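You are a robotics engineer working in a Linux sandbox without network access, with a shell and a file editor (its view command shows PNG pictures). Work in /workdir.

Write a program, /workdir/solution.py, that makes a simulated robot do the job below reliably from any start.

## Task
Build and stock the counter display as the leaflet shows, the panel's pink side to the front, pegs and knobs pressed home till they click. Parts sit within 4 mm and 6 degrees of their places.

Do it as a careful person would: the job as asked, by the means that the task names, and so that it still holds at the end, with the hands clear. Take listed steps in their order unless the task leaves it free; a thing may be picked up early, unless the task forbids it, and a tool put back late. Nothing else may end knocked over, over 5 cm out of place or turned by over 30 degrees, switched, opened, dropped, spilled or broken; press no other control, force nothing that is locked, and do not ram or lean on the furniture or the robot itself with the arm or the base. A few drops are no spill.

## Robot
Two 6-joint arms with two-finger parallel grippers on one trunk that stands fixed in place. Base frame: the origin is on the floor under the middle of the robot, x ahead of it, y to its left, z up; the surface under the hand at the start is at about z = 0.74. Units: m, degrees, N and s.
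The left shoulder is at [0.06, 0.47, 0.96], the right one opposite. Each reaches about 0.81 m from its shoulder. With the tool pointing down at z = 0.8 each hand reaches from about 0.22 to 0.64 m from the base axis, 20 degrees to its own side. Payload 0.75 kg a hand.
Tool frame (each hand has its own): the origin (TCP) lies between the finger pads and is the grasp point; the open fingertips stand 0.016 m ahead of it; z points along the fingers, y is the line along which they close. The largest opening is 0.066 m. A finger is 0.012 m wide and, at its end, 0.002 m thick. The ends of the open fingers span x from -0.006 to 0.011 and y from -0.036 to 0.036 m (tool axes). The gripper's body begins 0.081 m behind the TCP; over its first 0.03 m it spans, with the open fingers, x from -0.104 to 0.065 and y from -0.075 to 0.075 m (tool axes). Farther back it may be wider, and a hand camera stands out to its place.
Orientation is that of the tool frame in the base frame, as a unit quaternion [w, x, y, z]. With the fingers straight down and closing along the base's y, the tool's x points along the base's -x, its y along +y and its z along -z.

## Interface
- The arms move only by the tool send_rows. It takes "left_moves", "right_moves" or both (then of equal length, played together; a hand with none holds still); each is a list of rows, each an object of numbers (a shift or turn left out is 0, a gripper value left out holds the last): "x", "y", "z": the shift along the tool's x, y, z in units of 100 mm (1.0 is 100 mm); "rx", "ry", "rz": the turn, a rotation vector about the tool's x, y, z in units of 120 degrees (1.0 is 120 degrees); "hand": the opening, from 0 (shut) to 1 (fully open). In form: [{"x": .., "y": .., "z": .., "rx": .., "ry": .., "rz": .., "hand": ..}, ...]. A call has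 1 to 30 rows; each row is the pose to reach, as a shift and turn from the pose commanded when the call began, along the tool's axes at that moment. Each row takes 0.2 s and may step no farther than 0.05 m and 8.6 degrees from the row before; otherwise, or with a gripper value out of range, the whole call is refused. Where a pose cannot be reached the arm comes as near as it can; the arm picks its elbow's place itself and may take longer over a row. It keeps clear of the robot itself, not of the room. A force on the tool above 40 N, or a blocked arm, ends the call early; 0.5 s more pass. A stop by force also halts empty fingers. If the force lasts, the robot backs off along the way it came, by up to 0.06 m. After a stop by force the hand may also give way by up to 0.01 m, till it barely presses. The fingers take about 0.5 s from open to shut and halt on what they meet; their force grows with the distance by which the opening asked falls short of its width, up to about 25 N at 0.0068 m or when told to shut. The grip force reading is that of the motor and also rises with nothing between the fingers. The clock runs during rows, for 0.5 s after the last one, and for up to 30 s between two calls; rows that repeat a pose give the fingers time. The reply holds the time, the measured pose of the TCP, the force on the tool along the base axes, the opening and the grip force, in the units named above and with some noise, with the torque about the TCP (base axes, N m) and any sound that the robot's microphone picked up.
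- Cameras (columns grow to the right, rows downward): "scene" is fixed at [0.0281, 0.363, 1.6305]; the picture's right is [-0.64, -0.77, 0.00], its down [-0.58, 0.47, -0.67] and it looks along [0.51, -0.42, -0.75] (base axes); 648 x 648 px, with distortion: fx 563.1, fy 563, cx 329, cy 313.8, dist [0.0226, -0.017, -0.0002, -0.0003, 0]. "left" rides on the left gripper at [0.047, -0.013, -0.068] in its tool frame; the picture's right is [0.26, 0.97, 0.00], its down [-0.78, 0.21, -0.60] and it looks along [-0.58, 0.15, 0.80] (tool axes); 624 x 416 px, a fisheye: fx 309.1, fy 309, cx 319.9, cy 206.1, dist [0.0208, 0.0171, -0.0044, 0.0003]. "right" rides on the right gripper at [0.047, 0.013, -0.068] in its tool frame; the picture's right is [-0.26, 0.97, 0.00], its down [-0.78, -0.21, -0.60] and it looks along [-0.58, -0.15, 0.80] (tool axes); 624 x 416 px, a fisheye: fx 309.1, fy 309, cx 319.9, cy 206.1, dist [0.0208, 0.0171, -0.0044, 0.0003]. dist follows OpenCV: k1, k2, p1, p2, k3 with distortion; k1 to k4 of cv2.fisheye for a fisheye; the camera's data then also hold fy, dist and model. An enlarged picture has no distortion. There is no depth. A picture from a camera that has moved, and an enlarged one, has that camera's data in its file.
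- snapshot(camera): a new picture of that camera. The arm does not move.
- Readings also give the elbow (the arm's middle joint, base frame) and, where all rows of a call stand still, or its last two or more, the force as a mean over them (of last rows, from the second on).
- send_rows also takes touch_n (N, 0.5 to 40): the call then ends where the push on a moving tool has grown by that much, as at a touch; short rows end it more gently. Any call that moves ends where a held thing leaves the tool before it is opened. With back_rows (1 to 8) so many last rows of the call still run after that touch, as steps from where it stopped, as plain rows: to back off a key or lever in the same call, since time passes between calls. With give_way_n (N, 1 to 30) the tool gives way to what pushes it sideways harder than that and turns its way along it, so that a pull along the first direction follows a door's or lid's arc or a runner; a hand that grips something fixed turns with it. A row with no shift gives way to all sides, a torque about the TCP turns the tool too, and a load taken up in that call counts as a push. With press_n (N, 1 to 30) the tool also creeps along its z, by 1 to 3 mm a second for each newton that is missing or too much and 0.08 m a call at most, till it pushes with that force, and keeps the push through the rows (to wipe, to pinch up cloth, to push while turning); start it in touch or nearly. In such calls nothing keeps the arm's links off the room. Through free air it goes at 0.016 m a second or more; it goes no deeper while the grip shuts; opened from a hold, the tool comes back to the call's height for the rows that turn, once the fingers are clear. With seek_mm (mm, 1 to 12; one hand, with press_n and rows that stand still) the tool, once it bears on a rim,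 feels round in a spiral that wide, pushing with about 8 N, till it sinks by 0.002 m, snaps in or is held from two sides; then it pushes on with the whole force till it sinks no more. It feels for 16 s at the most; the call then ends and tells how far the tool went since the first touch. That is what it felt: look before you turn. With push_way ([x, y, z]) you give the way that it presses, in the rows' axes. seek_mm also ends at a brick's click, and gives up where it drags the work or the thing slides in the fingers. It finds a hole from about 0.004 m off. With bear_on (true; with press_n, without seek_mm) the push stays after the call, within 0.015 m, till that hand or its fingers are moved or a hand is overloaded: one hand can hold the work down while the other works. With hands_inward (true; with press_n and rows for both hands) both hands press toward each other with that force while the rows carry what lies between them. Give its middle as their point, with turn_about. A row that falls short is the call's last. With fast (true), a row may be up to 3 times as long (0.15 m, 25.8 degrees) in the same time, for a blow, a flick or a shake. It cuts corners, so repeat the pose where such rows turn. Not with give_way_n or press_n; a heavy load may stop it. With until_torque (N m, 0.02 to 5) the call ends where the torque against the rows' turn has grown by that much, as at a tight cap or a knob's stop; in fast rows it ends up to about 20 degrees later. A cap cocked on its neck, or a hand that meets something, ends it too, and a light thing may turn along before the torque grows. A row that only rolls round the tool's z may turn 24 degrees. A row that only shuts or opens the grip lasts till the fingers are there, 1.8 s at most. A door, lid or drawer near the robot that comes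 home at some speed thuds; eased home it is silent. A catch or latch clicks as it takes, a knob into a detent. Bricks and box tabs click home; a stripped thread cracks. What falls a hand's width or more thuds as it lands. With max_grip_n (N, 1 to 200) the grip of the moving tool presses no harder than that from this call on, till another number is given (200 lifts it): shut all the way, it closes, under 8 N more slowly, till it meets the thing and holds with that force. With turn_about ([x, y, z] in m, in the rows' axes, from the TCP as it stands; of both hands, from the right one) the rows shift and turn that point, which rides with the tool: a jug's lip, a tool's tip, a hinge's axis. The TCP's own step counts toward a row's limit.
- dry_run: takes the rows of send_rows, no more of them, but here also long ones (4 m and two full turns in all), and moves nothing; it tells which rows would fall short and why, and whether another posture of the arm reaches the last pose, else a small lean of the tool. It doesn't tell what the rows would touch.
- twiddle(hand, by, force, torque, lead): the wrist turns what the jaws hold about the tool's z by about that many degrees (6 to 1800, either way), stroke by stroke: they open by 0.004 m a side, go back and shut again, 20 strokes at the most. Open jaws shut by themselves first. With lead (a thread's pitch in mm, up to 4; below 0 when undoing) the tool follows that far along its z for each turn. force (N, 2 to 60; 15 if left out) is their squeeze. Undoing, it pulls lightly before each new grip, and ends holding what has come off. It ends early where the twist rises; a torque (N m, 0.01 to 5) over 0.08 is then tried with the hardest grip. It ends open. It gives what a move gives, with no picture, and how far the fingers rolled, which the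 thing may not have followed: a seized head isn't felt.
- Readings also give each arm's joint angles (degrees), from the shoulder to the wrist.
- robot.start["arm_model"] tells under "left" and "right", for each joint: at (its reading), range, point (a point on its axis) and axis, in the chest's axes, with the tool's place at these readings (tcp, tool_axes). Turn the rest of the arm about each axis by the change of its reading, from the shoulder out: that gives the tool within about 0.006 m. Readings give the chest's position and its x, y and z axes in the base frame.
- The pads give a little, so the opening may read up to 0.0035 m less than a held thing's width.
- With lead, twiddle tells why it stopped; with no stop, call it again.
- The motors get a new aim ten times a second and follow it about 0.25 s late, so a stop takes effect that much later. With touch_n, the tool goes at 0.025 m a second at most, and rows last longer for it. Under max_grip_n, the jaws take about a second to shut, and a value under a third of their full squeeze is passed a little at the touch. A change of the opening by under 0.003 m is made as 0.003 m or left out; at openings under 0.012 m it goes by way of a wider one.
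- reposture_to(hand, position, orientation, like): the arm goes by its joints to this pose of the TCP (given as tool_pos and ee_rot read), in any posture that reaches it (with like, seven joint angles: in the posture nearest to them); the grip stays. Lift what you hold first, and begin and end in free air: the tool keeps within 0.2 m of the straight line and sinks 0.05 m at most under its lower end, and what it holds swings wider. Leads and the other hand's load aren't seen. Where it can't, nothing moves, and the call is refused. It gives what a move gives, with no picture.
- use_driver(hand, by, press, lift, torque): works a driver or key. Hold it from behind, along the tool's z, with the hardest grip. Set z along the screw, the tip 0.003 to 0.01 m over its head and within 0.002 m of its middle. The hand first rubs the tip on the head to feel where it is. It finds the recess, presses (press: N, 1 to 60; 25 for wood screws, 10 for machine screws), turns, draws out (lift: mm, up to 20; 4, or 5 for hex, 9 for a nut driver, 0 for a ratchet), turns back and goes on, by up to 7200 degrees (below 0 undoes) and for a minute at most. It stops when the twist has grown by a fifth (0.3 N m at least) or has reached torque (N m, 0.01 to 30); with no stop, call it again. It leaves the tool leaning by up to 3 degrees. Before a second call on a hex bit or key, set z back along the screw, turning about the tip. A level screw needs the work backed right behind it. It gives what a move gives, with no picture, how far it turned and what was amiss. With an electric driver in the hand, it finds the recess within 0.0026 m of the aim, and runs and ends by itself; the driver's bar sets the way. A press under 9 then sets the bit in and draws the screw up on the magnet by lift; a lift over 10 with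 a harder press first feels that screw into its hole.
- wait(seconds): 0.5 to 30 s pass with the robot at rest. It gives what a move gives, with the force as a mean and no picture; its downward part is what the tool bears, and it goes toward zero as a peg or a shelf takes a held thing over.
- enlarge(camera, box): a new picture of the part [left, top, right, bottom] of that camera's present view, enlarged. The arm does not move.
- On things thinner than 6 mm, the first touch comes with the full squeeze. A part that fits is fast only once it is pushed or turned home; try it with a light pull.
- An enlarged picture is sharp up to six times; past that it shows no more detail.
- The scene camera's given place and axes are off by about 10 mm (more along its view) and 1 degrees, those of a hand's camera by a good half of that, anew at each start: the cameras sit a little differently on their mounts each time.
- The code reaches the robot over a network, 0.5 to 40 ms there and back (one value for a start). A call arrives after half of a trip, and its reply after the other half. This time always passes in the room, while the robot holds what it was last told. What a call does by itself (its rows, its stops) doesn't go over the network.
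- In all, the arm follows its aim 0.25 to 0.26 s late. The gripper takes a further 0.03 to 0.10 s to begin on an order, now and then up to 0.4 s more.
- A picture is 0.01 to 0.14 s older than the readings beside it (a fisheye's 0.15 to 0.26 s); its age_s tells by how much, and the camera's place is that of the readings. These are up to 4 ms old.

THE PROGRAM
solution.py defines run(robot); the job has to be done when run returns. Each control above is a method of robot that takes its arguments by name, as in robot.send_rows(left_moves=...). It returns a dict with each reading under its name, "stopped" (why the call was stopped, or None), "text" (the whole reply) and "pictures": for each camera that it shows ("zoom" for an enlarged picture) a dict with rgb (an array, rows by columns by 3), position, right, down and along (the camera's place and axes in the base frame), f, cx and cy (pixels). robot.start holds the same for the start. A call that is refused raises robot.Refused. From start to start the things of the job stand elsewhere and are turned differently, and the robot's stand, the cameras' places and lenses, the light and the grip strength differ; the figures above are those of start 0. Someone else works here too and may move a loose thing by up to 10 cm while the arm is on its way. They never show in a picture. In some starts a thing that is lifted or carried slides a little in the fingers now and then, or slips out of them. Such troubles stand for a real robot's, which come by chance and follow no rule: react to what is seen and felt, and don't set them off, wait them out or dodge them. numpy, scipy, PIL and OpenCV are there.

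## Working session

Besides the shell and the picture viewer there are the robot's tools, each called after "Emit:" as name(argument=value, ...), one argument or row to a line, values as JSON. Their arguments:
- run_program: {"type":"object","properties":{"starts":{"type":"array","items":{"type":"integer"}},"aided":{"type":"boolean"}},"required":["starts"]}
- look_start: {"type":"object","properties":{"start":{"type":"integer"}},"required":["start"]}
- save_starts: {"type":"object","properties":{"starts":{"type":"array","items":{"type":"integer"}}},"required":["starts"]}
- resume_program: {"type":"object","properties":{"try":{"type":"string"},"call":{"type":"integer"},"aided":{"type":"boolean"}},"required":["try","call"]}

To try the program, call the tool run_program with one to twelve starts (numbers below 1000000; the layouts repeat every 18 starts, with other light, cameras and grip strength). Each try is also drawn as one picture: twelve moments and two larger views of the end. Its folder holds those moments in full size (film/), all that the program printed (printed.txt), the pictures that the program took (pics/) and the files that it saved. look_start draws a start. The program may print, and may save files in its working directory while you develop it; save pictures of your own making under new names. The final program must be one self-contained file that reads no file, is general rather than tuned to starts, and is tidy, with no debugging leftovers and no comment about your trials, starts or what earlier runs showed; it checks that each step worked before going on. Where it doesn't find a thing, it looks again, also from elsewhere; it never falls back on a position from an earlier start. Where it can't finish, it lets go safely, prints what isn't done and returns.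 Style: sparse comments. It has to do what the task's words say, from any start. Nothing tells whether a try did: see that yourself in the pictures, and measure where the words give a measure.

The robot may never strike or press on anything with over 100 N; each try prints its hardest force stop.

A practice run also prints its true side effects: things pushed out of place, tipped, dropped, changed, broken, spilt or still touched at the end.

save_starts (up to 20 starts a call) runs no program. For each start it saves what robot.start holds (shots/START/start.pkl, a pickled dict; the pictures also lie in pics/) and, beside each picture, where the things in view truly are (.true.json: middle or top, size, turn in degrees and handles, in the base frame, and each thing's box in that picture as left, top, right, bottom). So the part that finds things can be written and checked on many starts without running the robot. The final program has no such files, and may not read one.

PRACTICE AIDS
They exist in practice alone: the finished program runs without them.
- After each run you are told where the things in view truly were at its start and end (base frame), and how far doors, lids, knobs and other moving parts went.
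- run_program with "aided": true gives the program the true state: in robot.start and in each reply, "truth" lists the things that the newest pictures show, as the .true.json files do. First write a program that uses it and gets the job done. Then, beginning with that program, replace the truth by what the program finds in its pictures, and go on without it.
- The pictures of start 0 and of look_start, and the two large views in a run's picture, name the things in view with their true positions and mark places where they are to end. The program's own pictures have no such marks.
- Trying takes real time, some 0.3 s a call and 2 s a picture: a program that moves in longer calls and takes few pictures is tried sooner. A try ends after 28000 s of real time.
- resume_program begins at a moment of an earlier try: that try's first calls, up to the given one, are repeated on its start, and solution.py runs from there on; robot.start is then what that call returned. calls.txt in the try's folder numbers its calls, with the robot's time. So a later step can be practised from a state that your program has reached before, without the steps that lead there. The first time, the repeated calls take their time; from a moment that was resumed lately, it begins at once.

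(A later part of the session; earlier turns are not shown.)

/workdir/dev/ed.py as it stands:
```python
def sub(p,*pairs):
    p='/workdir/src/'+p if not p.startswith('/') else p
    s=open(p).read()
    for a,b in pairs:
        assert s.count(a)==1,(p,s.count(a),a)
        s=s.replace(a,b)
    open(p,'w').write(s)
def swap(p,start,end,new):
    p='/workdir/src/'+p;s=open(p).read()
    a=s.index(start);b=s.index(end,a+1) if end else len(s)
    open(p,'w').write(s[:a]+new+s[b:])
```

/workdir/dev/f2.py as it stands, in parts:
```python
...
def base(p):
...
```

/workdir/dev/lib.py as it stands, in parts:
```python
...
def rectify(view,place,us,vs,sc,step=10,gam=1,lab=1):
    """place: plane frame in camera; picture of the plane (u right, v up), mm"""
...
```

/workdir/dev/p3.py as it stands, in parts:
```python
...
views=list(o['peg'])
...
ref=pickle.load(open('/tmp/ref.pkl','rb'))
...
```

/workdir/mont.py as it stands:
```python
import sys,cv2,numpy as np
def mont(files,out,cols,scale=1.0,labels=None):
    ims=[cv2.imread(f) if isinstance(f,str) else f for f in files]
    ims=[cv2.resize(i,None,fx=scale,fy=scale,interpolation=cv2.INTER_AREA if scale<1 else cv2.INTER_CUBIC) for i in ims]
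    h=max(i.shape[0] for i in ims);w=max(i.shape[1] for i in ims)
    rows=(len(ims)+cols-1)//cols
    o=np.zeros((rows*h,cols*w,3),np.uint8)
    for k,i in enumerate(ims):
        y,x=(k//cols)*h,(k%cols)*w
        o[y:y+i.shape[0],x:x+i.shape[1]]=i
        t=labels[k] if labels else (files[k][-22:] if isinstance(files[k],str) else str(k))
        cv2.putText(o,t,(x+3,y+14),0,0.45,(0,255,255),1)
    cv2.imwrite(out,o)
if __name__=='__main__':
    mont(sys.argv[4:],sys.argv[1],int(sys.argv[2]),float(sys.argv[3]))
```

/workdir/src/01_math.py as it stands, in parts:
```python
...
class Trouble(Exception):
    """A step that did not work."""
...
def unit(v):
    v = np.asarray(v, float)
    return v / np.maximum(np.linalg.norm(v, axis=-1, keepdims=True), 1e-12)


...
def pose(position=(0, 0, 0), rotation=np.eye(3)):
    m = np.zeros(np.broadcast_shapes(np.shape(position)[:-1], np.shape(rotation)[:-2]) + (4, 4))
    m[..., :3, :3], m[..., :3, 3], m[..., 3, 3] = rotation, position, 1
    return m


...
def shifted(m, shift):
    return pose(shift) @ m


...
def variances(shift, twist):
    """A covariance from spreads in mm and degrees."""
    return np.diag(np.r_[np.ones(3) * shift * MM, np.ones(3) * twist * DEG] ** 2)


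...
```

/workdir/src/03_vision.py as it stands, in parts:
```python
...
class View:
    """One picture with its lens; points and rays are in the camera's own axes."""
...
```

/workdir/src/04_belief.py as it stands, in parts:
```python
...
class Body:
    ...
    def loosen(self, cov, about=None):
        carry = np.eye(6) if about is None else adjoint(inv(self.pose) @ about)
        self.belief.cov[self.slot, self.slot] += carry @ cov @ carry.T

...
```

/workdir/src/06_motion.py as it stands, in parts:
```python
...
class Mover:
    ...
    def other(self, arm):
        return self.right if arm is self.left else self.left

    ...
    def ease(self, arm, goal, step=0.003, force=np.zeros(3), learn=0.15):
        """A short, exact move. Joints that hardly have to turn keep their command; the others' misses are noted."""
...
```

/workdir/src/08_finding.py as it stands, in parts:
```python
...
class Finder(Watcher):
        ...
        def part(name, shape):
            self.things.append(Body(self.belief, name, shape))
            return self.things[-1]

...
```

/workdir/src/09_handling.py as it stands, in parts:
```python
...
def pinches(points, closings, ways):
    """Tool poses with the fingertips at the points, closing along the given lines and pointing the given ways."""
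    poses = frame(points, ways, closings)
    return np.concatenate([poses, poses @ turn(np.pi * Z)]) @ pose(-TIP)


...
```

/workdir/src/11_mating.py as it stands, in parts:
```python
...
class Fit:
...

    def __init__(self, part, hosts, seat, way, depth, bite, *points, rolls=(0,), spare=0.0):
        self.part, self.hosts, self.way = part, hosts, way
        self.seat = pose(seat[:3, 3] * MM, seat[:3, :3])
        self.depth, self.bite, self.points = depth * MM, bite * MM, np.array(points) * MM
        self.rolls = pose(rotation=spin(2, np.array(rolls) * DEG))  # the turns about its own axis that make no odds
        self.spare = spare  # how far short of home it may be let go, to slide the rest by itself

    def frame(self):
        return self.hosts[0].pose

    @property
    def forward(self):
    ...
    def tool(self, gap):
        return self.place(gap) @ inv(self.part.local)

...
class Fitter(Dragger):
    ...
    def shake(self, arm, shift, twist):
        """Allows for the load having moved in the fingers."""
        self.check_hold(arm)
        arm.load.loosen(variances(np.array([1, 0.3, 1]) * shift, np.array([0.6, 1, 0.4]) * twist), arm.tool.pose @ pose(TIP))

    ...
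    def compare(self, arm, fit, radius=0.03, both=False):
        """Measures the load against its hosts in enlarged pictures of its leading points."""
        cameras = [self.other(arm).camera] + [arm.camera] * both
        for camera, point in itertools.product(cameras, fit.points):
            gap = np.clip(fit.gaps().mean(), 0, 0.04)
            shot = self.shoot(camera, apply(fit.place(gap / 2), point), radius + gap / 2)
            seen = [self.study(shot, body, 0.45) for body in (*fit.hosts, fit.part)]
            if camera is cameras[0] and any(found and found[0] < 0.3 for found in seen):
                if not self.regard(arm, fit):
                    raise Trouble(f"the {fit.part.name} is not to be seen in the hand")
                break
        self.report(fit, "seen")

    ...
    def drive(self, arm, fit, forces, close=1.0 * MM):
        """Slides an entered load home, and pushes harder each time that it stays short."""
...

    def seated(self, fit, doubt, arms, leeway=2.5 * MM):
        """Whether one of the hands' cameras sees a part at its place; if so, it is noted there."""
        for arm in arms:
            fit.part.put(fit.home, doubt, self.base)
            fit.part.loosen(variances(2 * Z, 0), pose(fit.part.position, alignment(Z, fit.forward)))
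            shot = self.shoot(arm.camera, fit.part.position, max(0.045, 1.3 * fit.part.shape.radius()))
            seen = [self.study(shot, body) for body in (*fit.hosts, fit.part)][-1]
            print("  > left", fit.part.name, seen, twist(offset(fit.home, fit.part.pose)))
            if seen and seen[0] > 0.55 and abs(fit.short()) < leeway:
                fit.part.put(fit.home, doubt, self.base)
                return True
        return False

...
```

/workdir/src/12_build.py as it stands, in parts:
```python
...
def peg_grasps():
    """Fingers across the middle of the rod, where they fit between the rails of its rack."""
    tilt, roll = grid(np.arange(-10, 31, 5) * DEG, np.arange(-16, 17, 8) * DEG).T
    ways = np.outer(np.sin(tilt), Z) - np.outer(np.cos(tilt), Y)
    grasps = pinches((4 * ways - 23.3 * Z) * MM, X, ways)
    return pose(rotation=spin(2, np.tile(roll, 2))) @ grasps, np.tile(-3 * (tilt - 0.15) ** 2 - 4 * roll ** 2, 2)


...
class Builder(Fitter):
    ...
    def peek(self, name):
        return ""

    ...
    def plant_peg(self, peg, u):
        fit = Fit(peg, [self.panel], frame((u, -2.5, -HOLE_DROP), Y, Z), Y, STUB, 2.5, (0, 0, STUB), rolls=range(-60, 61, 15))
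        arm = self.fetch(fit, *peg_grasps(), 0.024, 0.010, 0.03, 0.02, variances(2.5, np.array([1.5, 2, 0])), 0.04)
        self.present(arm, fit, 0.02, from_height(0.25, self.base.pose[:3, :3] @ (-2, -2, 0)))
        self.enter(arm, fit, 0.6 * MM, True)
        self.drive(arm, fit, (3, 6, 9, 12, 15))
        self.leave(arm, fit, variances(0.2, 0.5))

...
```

View /workdir/v/a.png

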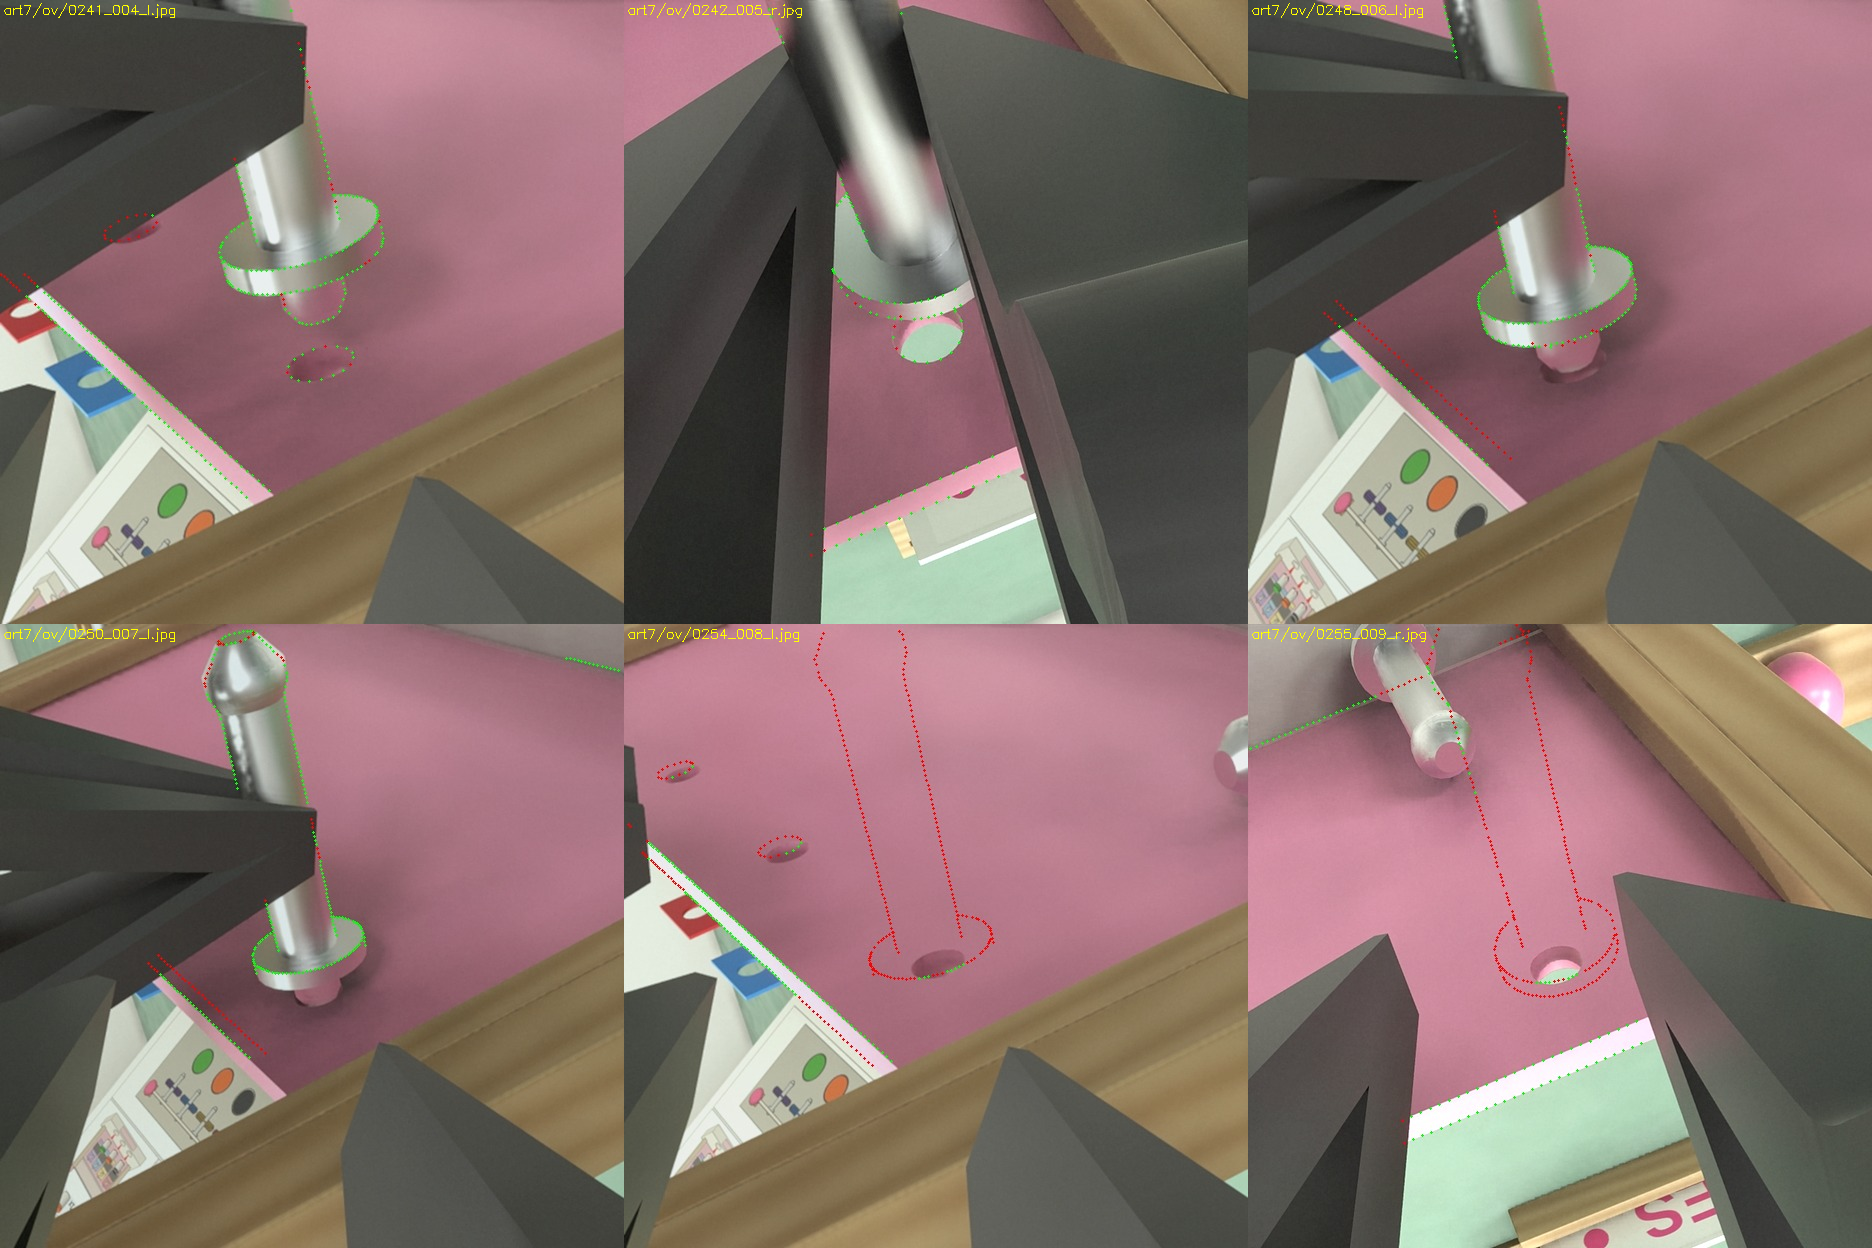

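```bash
cd /workdir; cat > /tmp/e.py <<'E'
from ed import *
sub('11_mating.py',('''    def seated(self''','''    def press(self, arm, fit, most):
        """Pushes an entered load harder and harder till it clicks; what takes it may give a little."""
        self.heard, start, force, gone = "", arm.tool.pose, 2.0, 0.0
        while force <= most and gone < fit.depth + 0.012:
            self.ease(arm, shifted(start, (gone + 0.0015) * fit.forward), 0.003, force * fit.forward, 0)
            before, gone = gone, (arm.tool.pose - start)[:3, 3] @ fit.forward
            print("  > press", force, fmt((arm.tool.pose - start)[:3, 3] / MM), self.peek("base"), self.peek("panel"))
            self.shake(arm, 0.7, 0.7)
            self.compare(arm, fit)
            if "click" in self.heard:
                return
            force += 2 * (gone < before + 0.001)
        raise Trouble(f"the {fit.part.name} does not click")

    def seated(self'''),
('rolls=(0,), spare=0.0):','rolls=(0,), spare=0.0, sway=0.0):'),
('''
    def frame(self):
        return self.hosts[0].pose
''','''        self.sway = sway  # by how many degrees the first host may rock on the base when it is touched

    def frame(self):
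        return self.hosts[0].pose
'''),
('''        cameras = [self.other(arm).camera] + [arm.camera] * both
''','''        cameras = [self.other(arm).camera] + [arm.camera] * both
        fit.hosts[0].loosen(variances(0, fit.sway * np.array([1, 0.1, 0.3])), self.base.pose @ pose(SOCKET_V * MM * Y))
'''))
sub('12_build.py',('rolls=range(-60, 61, 15))','rolls=range(-60, 61, 15), sway=1.0)'),('self.drive(arm, fit, (3, 6, 9, 12, 15))','self.press(arm, fit, 20)'))
E
./py /tmp/e.py
```

```text
(no output)
```

Emit:
resume_program(
  try="051_start7",
  call=221,
  aided=true,
)

```text
start 7: the program ran to its end; ended at 368 s after 11 calls; force stops 0; side effects: none; picture: runs/056_start7/film.png
truly, at the start (base frame, m): display base middle [0.593, -0.125, 0.757], turned -93.0 degrees; grooved post middle [0.555, 0.28, 0.854], turned -180.0 degrees; grooved post middle [0.555, 0.21, 0.854], turned -180.0 degrees; pink peg panel middle [0.746, 0.2, 0.81], turned -90.0 degrees; header sign middle [0.695, 0.2, 0.769], turned -90.0 degrees; red hair tie card middle [0.625, -0.442, 0.784], turned -90.0 degrees; yellow hair tie card middle [0.565, -0.358, 0.784], turned -90.0 degrees; blue hair tie card middle [0.625, -0.358, 0.784], turned -90.0 degrees; purple hair tie card middle [0.565, -0.442, 0.784], turned -90.0 degrees; black elastics tub middle [0.414, -0.186, 0.761], turned -135.0 degrees; orange elastics tub middle [0.426, -0.077, 0.761], turned 47.0 degrees; green elastics tub middle [0.57, 0.105, 0.761], turned 68.0 degrees; pink post knob middle [0.457, 0.251, 0.76], turned -91.0 degrees; pink post knob middle [0.457, 0.197, 0.76], turned -93.0 degrees; display peg middle [0.466, -0.331, 0.761], turned -90.0 degrees; display peg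 middle [0.466, -0.377, 0.761], turned -90.0 degrees
truly, at the end (base frame, m): display base middle [0.358, -0.014, 0.757], turned -88.0 degrees; grooved post middle [0.411, -0.154, 0.858], turned 92.0 degrees; pink peg panel middle [0.406, -0.011, 0.84], turned -88.0 degrees; header sign middle [0.695, 0.2, 0.769], turned -90.0 degrees; red hair tie card middle [0.625, -0.442, 0.784], turned -90.0 degrees; yellow hair tie card middle [0.565, -0.358, 0.784], turned -90.0 degrees; blue hair tie card middle [0.625, -0.358, 0.784], turned -90.0 degrees; purple hair tie card middle [0.565, -0.442, 0.784], turned -90.0 degrees; black elastics tub middle [0.382, -0.342, 0.761], turned -165.0 degrees; orange elastics tub middle [0.26, -0.266, 0.761], turned 16.0 degrees; green elastics tub middle [0.377, 0.237, 0.761], turned 98.0 degrees; pink post knob middle [0.457, 0.251, 0.76], turned -91.0 degrees; pink post knob middle [0.457, 0.197, 0.76], turned -93.0 degrees; display peg middle [0.466, -0.331, 0.761], turned -90.0 degrees; display peg middle [0.466, -0.377, 0.761], turned -90.0 degrees; display peg middle [0.466, -0.423, 0.761], turned -90.0 degrees
FAILED peg0 lib.Trouble: the fingers missed the peg
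```

```bash
cd /workdir; ./lg 056 | cut -c1-230 | grep -v "^  File\|^    [a-z~]\|see \|^#.*[0-9]$" | head -120
```

```text
STEP peg0 t=350.4
GRASP peg right [0.0 -3.9 -22.3] z [0.00 -0.97 0.26] x [0.00 -0.26 -0.97] -0.31
  > at peg [-0.5 0.1 -0.2][-0.0 -0.3 -0.3] [-0 25 119 -0 22 -1]
the fingers missed the peg
Traceback (most recent call last):
lib.Trouble: the fingers missed the peg
```

```bash
cd /workdir; ./lg 056 | cut -c1-200 | head -18;  python3 mont.py v/a.png 2 1.2 runs/056_start7/ov/022[35]*
```

```text
STEP peg0 t=350.4
GRASP peg right [0.0 -3.9 -22.3] z [0.00 -0.97 0.26] x [0.00 -0.26 -0.97] -0.31
#222 {'right': 24} [0.4566, -0.4713, 0.8159] F[-2.3, -0.3, -1.1] w0.0238 g0.2
   see 0223_000_r peg 0.88 219 [4.6 0.1 -0.5][-1.3 2.1 0.0]
#224 {'right': 6} [0.4604, -0.4683, 0.7935] F[1.6, -1.0, 6.3] w0.0238 g0.0
   see 0225_001_r peg 0.91 227 [0.2 0.1 -0.0][-0.1 0.1 -0.0]
#226 {'right': 7} [0.4676, -0.4683, 0.772] F[-9.1, 0.5, 5.6] w0.0238 g0.1
#227 {'right': 2} [0.4678, -0.4687, 0.7719] F[0.4, 0.7, 5.1] w0.0238 g0.1
#228 {'right': 2} [0.4644, -0.4694, 0.77] F[10.9, 0.7, -5.7] w0.0238 g0.1
#229 {'right': 2} [0.4669, -0.469, 0.7717] F[6.9, -0.7, -7.2] w0.0238 g0.0
  > at peg [-0.5 0.1 -0.2][-0.0 -0.3 -0.3] [-0 25 119 -0 22 -1]
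#230 {'right': 1} [0.4674, -0.4697, 0.772] F[9.0, -1.9, 0.1] w0.0183 g32.8
#231 {'right': 1} [0.4675, -0.4691, 0.7722] F[0.5, 0.42, 0.03] w0.0234 g0.0
#232 {'right': 8} [0.4549, -0.4694, 0.8152] F[10.1, 0.1, -9.2] w0.0234 g0.1
the fingers missed the peg
Traceback (most recent call last):
  File "/workdir/dev/harness.py", line 85, in steps
    try: job.persist(f,*a)
```

View /workdir/v/a.png

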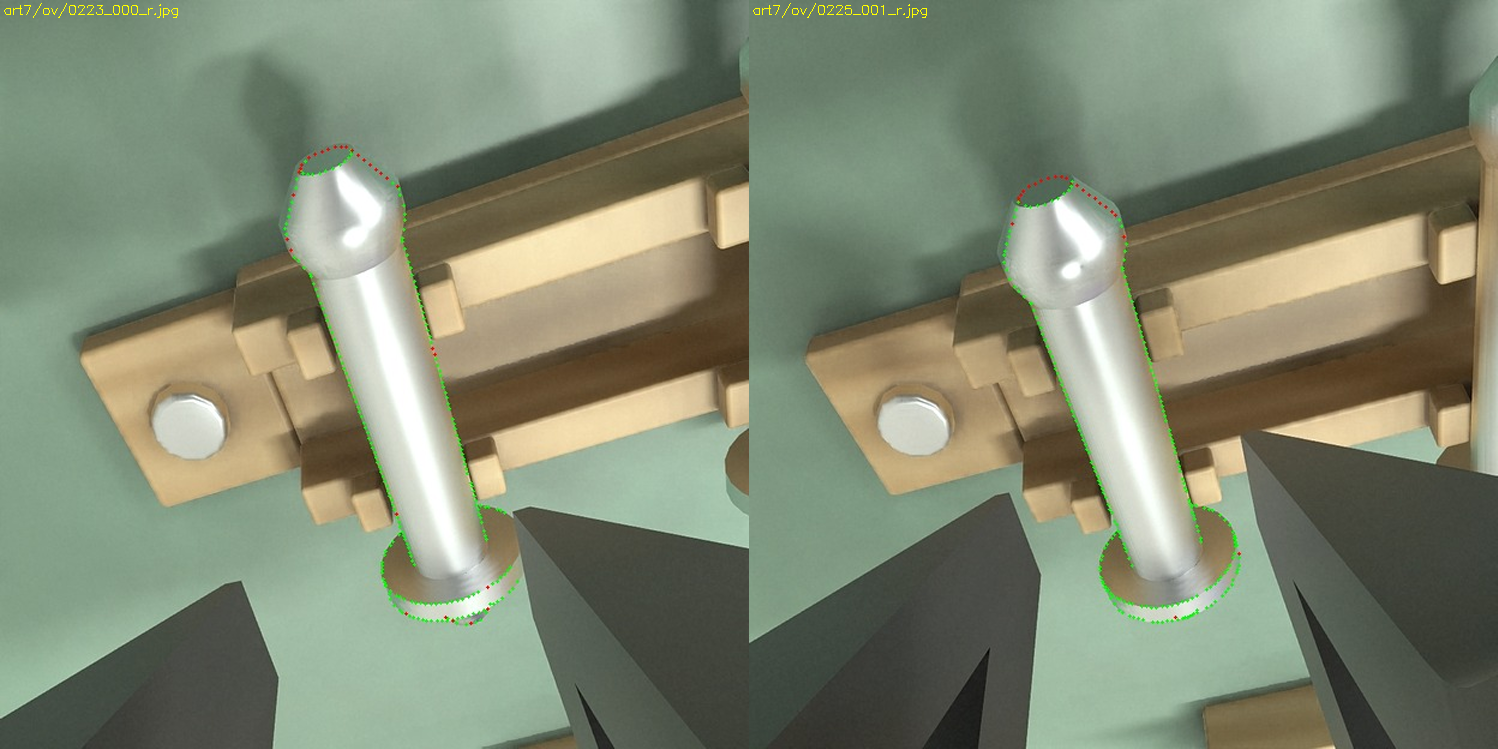

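```bash
cd /workdir; cat > /tmp/s.py <<'E'
from p3 import *
ims=[]
for k in (0,1,3):
    x=views[k];t=ref[k];v=View(x[0],x[1])
    up=(inv(t)@inv(x[3]))[:3,2];up=unit(up*[1,1,0]);print(up)
    for h in (-1,):
        P=pose(up*h*MM,np.column_stack([Z,np.cross(up,Z),up]))
        ims.append(rectify(v,t@P,(-44,2),(-14,14),19,1,1,2))
x=views[1];t=ref[1];v=View(x[0],x[1]);up=unit((inv(t)@inv(x[3]))[:3,2]*[1,1,0]);n=np.cross(Z,up);sg=np.sign(inv(t)[:3,3]@n)
ims.append(rectify(v,t@pose(sg*n*.0095,np.column_stack([Z,up,n])),(-44,2),(-14,14),19,1,1,2))
mont(ims,'../v/a.png',2,1)
E
./py /tmp/s.py
```

```text
[0.0005 1.     0.    ]
[ 0.0016  1.     -0.    ]
[0.0012 1.     0.    ]
```

View /workdir/v/a.png

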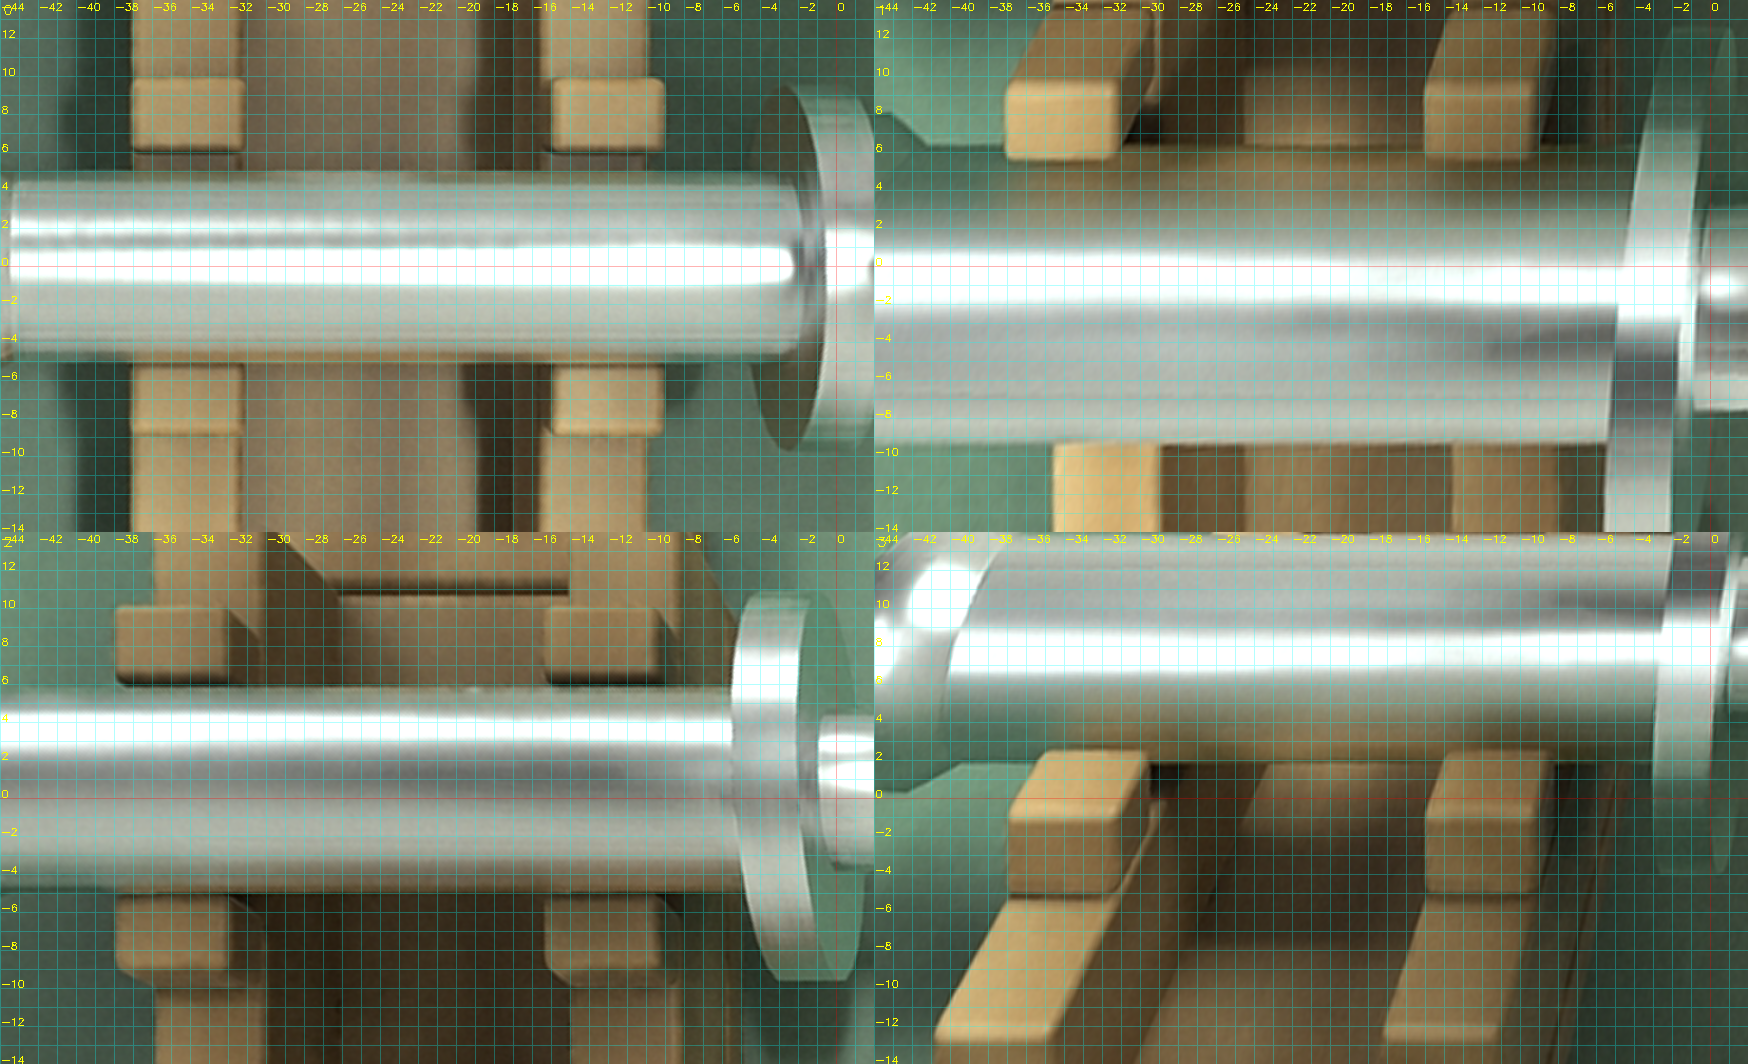

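```bash
cd /workdir; cat > /tmp/e.py <<'E'
from ed import *
sub('12_build.py',('''pinches((4 * ways - 23.3 * Z) * MM, X, ways)''','''pinches((1.5 * ways - (0, 2.2, 23.7)) * MM, X, ways)'''),('(tilt - 0.15) ** 2','(tilt - 0.1) ** 2'))
E
./py /tmp/e.py
```

```text
(no output)
```

Emit:
resume_program(
  try="051_start7",
  call=221,
  aided=true,
)

```text
start 7: the program ran to its end; ended at 474 s after 103 calls; force stops 0; side effects: show peg is still touched; picture: runs/057_start7/film.png
truly, at the start (base frame, m): display base middle [0.593, -0.125, 0.757], turned -93.0 degrees; grooved post middle [0.555, 0.28, 0.854], turned -180.0 degrees; grooved post middle [0.555, 0.21, 0.854], turned -180.0 degrees; pink peg panel middle [0.746, 0.2, 0.81], turned -90.0 degrees; header sign middle [0.695, 0.2, 0.769], turned -90.0 degrees; red hair tie card middle [0.625, -0.442, 0.784], turned -90.0 degrees; yellow hair tie card middle [0.565, -0.358, 0.784], turned -90.0 degrees; blue hair tie card middle [0.625, -0.358, 0.784], turned -90.0 degrees; purple hair tie card middle [0.565, -0.442, 0.784], turned -90.0 degrees; black elastics tub middle [0.414, -0.186, 0.761], turned -135.0 degrees; orange elastics tub middle [0.426, -0.077, 0.761], turned 47.0 degrees; green elastics tub middle [0.57, 0.105, 0.761], turned 68.0 degrees; pink post knob middle [0.457, 0.251, 0.76], turned -91.0 degrees; pink post knob middle [0.457, 0.197, 0.76], turned -93.0 degrees; display peg middle [0.466, -0.331, 0.761], turned -90.0 degrees; display peg middle [0.466, -0.377, 0.761], turned -90.0 degrees
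truly, at the end (base frame, m): display base middle [0.358, -0.014, 0.757], turned -88.0 degrees; grooved post middle [0.404, 0.13, 0.859], turned -88.0 degrees; grooved post middle [0.413, -0.154, 0.859], turned 92.0 degrees; pink peg panel middle [0.408, -0.011, 0.84], turned -88.0 degrees; header sign middle [0.695, 0.2, 0.769], turned -90.0 degrees; red hair tie card middle [0.625, -0.442, 0.784], turned -90.0 degrees; yellow hair tie card middle [0.565, -0.358, 0.784], turned -90.0 degrees; blue hair tie card middle [0.625, -0.358, 0.784], turned -90.0 degrees; purple hair tie card middle [0.565, -0.442, 0.784], turned -90.0 degrees; black elastics tub middle [0.382, -0.342, 0.761], turned -165.0 degrees; orange elastics tub middle [0.26, -0.266, 0.761], turned 16.0 degrees; green elastics tub middle [0.377, 0.237, 0.761], turned 98.0 degrees; pink post knob middle [0.457, 0.251, 0.76], turned -91.0 degrees; pink post knob middle [0.457, 0.197, 0.76], turned -93.0 degrees; display peg middle [0.466, -0.331, 0.761], turned -90.0 degrees; display peg middle [0.466, -0.377, 0.761], turned -90.0 degrees
FAILED peg0 lib.Trouble: the peg does not go in
```

```bash
cd /workdir; cat > l <<'E'
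#!/bin/bash
cd /workdir; ./lg $1 | grep -v "^  File\|^    [a-z~^]\|^  *[~^]\|see \|^#.*[0-9]$" | cut -c1-${2:-200}
E
chmod +x l; ./l 057 | head -120
```

```text
STEP peg0 t=350.4
GRASP peg right [0.0 -3.7 -23.4] z [0.00 -0.98 0.17] x [0.00 -0.17 -0.98] -0.29
  > at peg [-0.2 -0.2 0.0][-0.0 -0.1 0.1] [0 26 114 -0 30 -1]
  > regarded peg aside [0.1 -1.7 2.9] gaps [18.7] sd [0.60 0.86 0.48] tilt [-2.0 -0.8 -0.1]
  > seen peg aside [-0.1 3.1 0.7] gaps [6.7] sd [0.25 0.21 0.21] tilt [0.4 0.1 0.1]
  > eased peg aside [0.0 -0.6 -1.7] gaps [3.3] sd [0.30 0.27 0.27] tilt [0.3 0.1 0.0]
  > eased peg aside [-0.0 0.1 -0.3] gaps [1.1] sd [0.33 0.30 0.29] tilt [-0.2 0.2 -0.1]
  > pecked peg aside [-0.0 0.3 0.4] gaps [-3.8] sd [0.38 0.36 0.35] tilt [-0.1 -0.0 -0.1]
  > seen peg aside [-0.0 0.4 0.1] gaps [0.8] sd [0.35 0.42 0.23] tilt [-1.7 0.9 -0.1]
  > seen peg aside [0.0 -0.1 2.3] gaps [2.5] sd [0.30 0.46 0.22] tilt [1.3 0.0 0.1]
  > eased peg aside [0.0 -0.8 0.4] gaps [2.1] sd [0.36 0.49 0.30] tilt [0.2 -0.2 0.1]
  > eased peg aside [-0.0 1.8 2.4] gaps [1.0] sd [0.38 0.50 0.32] tilt [-0.4 -0.1 0.7]
  > eased peg aside [-0.0 -2.4 -6.4] gaps [4.2] sd [0.39 0.51 0.34] tilt [0.3 -0.2 -1.0]
  > eased peg aside [-0.0 2.2 4.5] gaps [1.4] sd [0.42 0.52 0.36] tilt [-0.0 -0.1 0.7]
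  > pecked peg aside [-0.0 0.7 0.2] gaps [-3.4] sd [0.45 0.54 0.41] tilt [0.1 -0.2 0.0]
  > seen peg aside [-0.0 0.7 0.2] gaps [0.9] sd [0.38 0.53 0.24] tilt [-2.1 0.3 -0.1]
  > seen peg aside [-0.0 0.2 -0.3] gaps [3.2] sd [0.25 0.22 0.21] tilt [1.5 -0.5 0.1]
  > eased peg aside [0.0 -0.5 -0.9] gaps [3.5] sd [0.36 0.33 0.33] tilt [-0.0 -0.1 0.0]
  > eased peg aside [-0.0 0.3 0.3] gaps [1.4] sd [0.38 0.36 0.36] tilt [-0.4 -0.3 -0.1]
  > pecked peg aside [-0.0 0.5 -0.2] gaps [-3.1] sd [0.44 0.42 0.42] tilt [0.4 -0.0 -0.2]
  > seen peg aside [-0.0 0.4 0.0] gaps [0.7] sd [0.36 0.46 0.24] tilt [-2.7 0.6 -0.2]
  > seen peg aside [0.1 -1.2 0.5] gaps [2.6] sd [0.24 0.23 0.21] tilt [1.2 -0.6 -0.2]
  > eased peg aside [-0.1 1.3 -0.4] gaps [3.3] sd [0.30 0.29 0.27] tilt [0.1 0.3 -0.2]
  > eased peg aside [0.0 0.2 0.6] gaps [1.1] sd [0.32 0.30 0.29] tilt [-0.2 0.3 -0.1]
  > eased peg aside [0.0 -0.4 1.1] gaps [2.3] sd [0.34 0.33 0.32] tilt [-0.3 -0.1 -0.1]
  > eased peg aside [-0.0 0.3 -0.3] gaps [2.0] sd [0.36 0.35 0.34] tilt [-0.0 -0.1 -0.1]
  > pecked peg aside [-0.0 0.3 0.1] gaps [-3.0] sd [0.42 0.41 0.40] tilt [0.2 -0.2 -0.2]
  > seen peg aside [-0.0 0.4 0.2] gaps [0.7] sd [0.35 0.45 0.24] tilt [-2.3 0.2 -0.3]
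  > seen peg aside [0.1 -1.6 -0.2] gaps [1.4] sd [0.45 0.34 0.42] tilt [1.4 -0.3 -0.1]
  > eased peg aside [0.1 -1.7 0.1] gaps [3.6] sd [0.51 0.42 0.48] tilt [-0.1 0.1 -0.1]
  > eased peg aside [0.1 -2.5 -2.7] gaps [-0.2] sd [0.53 0.44 0.50] tilt [0.1 -0.3 -0.3]
  > eased peg aside [0.0 -1.7 -2.1] gaps [2.7] sd [0.53 0.45 0.50] tilt [0.0 -0.1 -0.6]
  > eased peg aside [-0.0 2.4 7.0] gaps [1.3] sd [0.54 0.46 0.51] tilt [-0.4 0.1 0.7]
  > pecked peg aside [-0.0 0.2 -2.2] gaps [-2.5] sd [0.56 0.48 0.54] tilt [0.4 0.0 -0.2]
  > seen peg aside [0.0 -0.3 -0.1] gaps [0.5] sd [0.36 0.49 0.25] tilt [-4.6 0.4 -0.2]
  > seen peg aside [-0.0 0.3 -1.6] gaps [4.9] sd [0.24 0.22 0.21] tilt [1.0 -0.2 -0.2]
  > eased peg aside [0.0 -0.3 -1.0] gaps [4.2] sd [0.33 0.32 0.32] tilt [0.3 0.2 -0.1]
  > eased peg aside [0.0 -1.3 -1.6] gaps [3.1] sd [0.35 0.33 0.33] tilt [0.2 0.1 -0.4]
  > eased peg aside [0.0 2.1 14.9] gaps [1.8] sd [0.41 0.39 0.38] tilt [-0.7 0.3 0.8]
  > eased peg aside [-0.0 1.0 1.1] gaps [1.6] sd [0.44 0.42 0.43] tilt [-0.4 0.3 0.2]
  > pecked peg aside [0.0 -0.3 -0.3] gaps [-2.2] sd [0.49 0.47 0.48] tilt [0.2 -0.1 0.2]
  > seen peg aside [0.0 -0.2 -0.1] gaps [0.6] sd [0.35 0.46 0.24] tilt [-2.1 0.4 0.1]
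  > seen peg aside [0.0 -1.3 -1.6] gaps [3.8] sd [0.23 0.21 0.21] tilt [1.4 -0.7 -0.3]
  > eased peg aside [0.0 -0.3 -0.5] gaps [3.2] sd [0.35 0.34 0.34] tilt [0.0 -0.1 -0.4]
  > pecked peg aside [0.1 -2.2 -3.4] gaps [-2.6] sd [0.43 0.42 0.42] tilt [0.3 0.2 -0.4]
  > seen peg aside [-0.0 -2.2 -3.1] gaps [-0.2] sd [0.34 0.44 0.24] tilt [-1.3 0.5 -0.4]
  > seen peg aside [0.0 -1.8 -7.3] gaps [5.0] sd [0.23 0.22 0.21] tilt [2.1 -0.7 -0.6]
  > eased peg aside [0.0 -0.7 0.5] gaps [3.2] sd [0.40 0.38 0.38] tilt [0.1 0.0 -0.2]
  > eased peg aside [0.0 -1.7 -4.2] gaps [1.3] sd [0.40 0.39 0.39] tilt [0.0 0.2 -0.5]
  > eased peg aside [0.0 -0.4 0.8] gaps [4.7] sd [0.43 0.41 0.41] tilt [0.3 -0.1 -0.1]
  > eased peg aside [0.1 -1.8 -2.8] gaps [2.6] sd [0.44 0.42 0.43] tilt [0.4 -0.5 -0.3]
  > pecked peg aside [0.1 -3.0 -4.8] gaps [-2.8] sd [0.49 0.48 0.49] tilt [0.5 -0.3 -0.4]
  > seen peg aside [-0.1 -2.8 -4.9] gaps [-0.2] sd [0.34 0.48 0.24] tilt [-1.2 0.0 -0.4]
  > seen peg aside [0.1 -1.9 -4.8] gaps [4.6] sd [0.23 0.22 0.21] tilt [2.1 -0.8 -0.4]
  > eased peg aside [0.0 -0.3 3.8] gaps [3.6] sd [0.40 0.38 0.38] tilt [0.1 0.1 0.0]
  > eased peg aside [-0.0 1.5 -4.7] gaps [0.7] sd [0.41 0.40 0.40] tilt [-0.3 0.3 0.0]
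  > eased peg aside [-0.0 0.2 -0.3] gaps [4.2] sd [0.43 0.42 0.42] tilt [0.2 -0.4 -0.1]
  > pecked peg aside [0.1 -3.4 -5.0] gaps [-2.3] sd [0.47 0.46 0.47] tilt [0.5 0.1 -0.5]
  > seen peg aside [-0.0 -3.4 -4.9] gaps [-0.1] sd [0.34 0.47 0.24] tilt [-1.0 0.3 -0.5]
  > seen peg aside [0.0 -1.3 -4.8] gaps [4.3] sd [0.23 0.21 0.21] tilt [1.5 -0.5 -0.3]
  > eased peg aside [0.0 -0.1 -0.3] gaps [2.8] sd [0.35 0.33 0.33] tilt [0.1 0.1 -0.3]
  > pecked peg aside [0.1 -3.0 -5.8] gaps [-2.0] sd [0.37 0.35 0.35] tilt [0.2 0.5 -0.5]
  > seen peg aside [-0.0 -3.0 -5.8] gaps [-0.1] sd [0.32 0.41 0.24] tilt [-1.1 0.8 -0.6]
the peg does not go in
Traceback (most recent call last):
lib.Trouble: the peg does not go in
```

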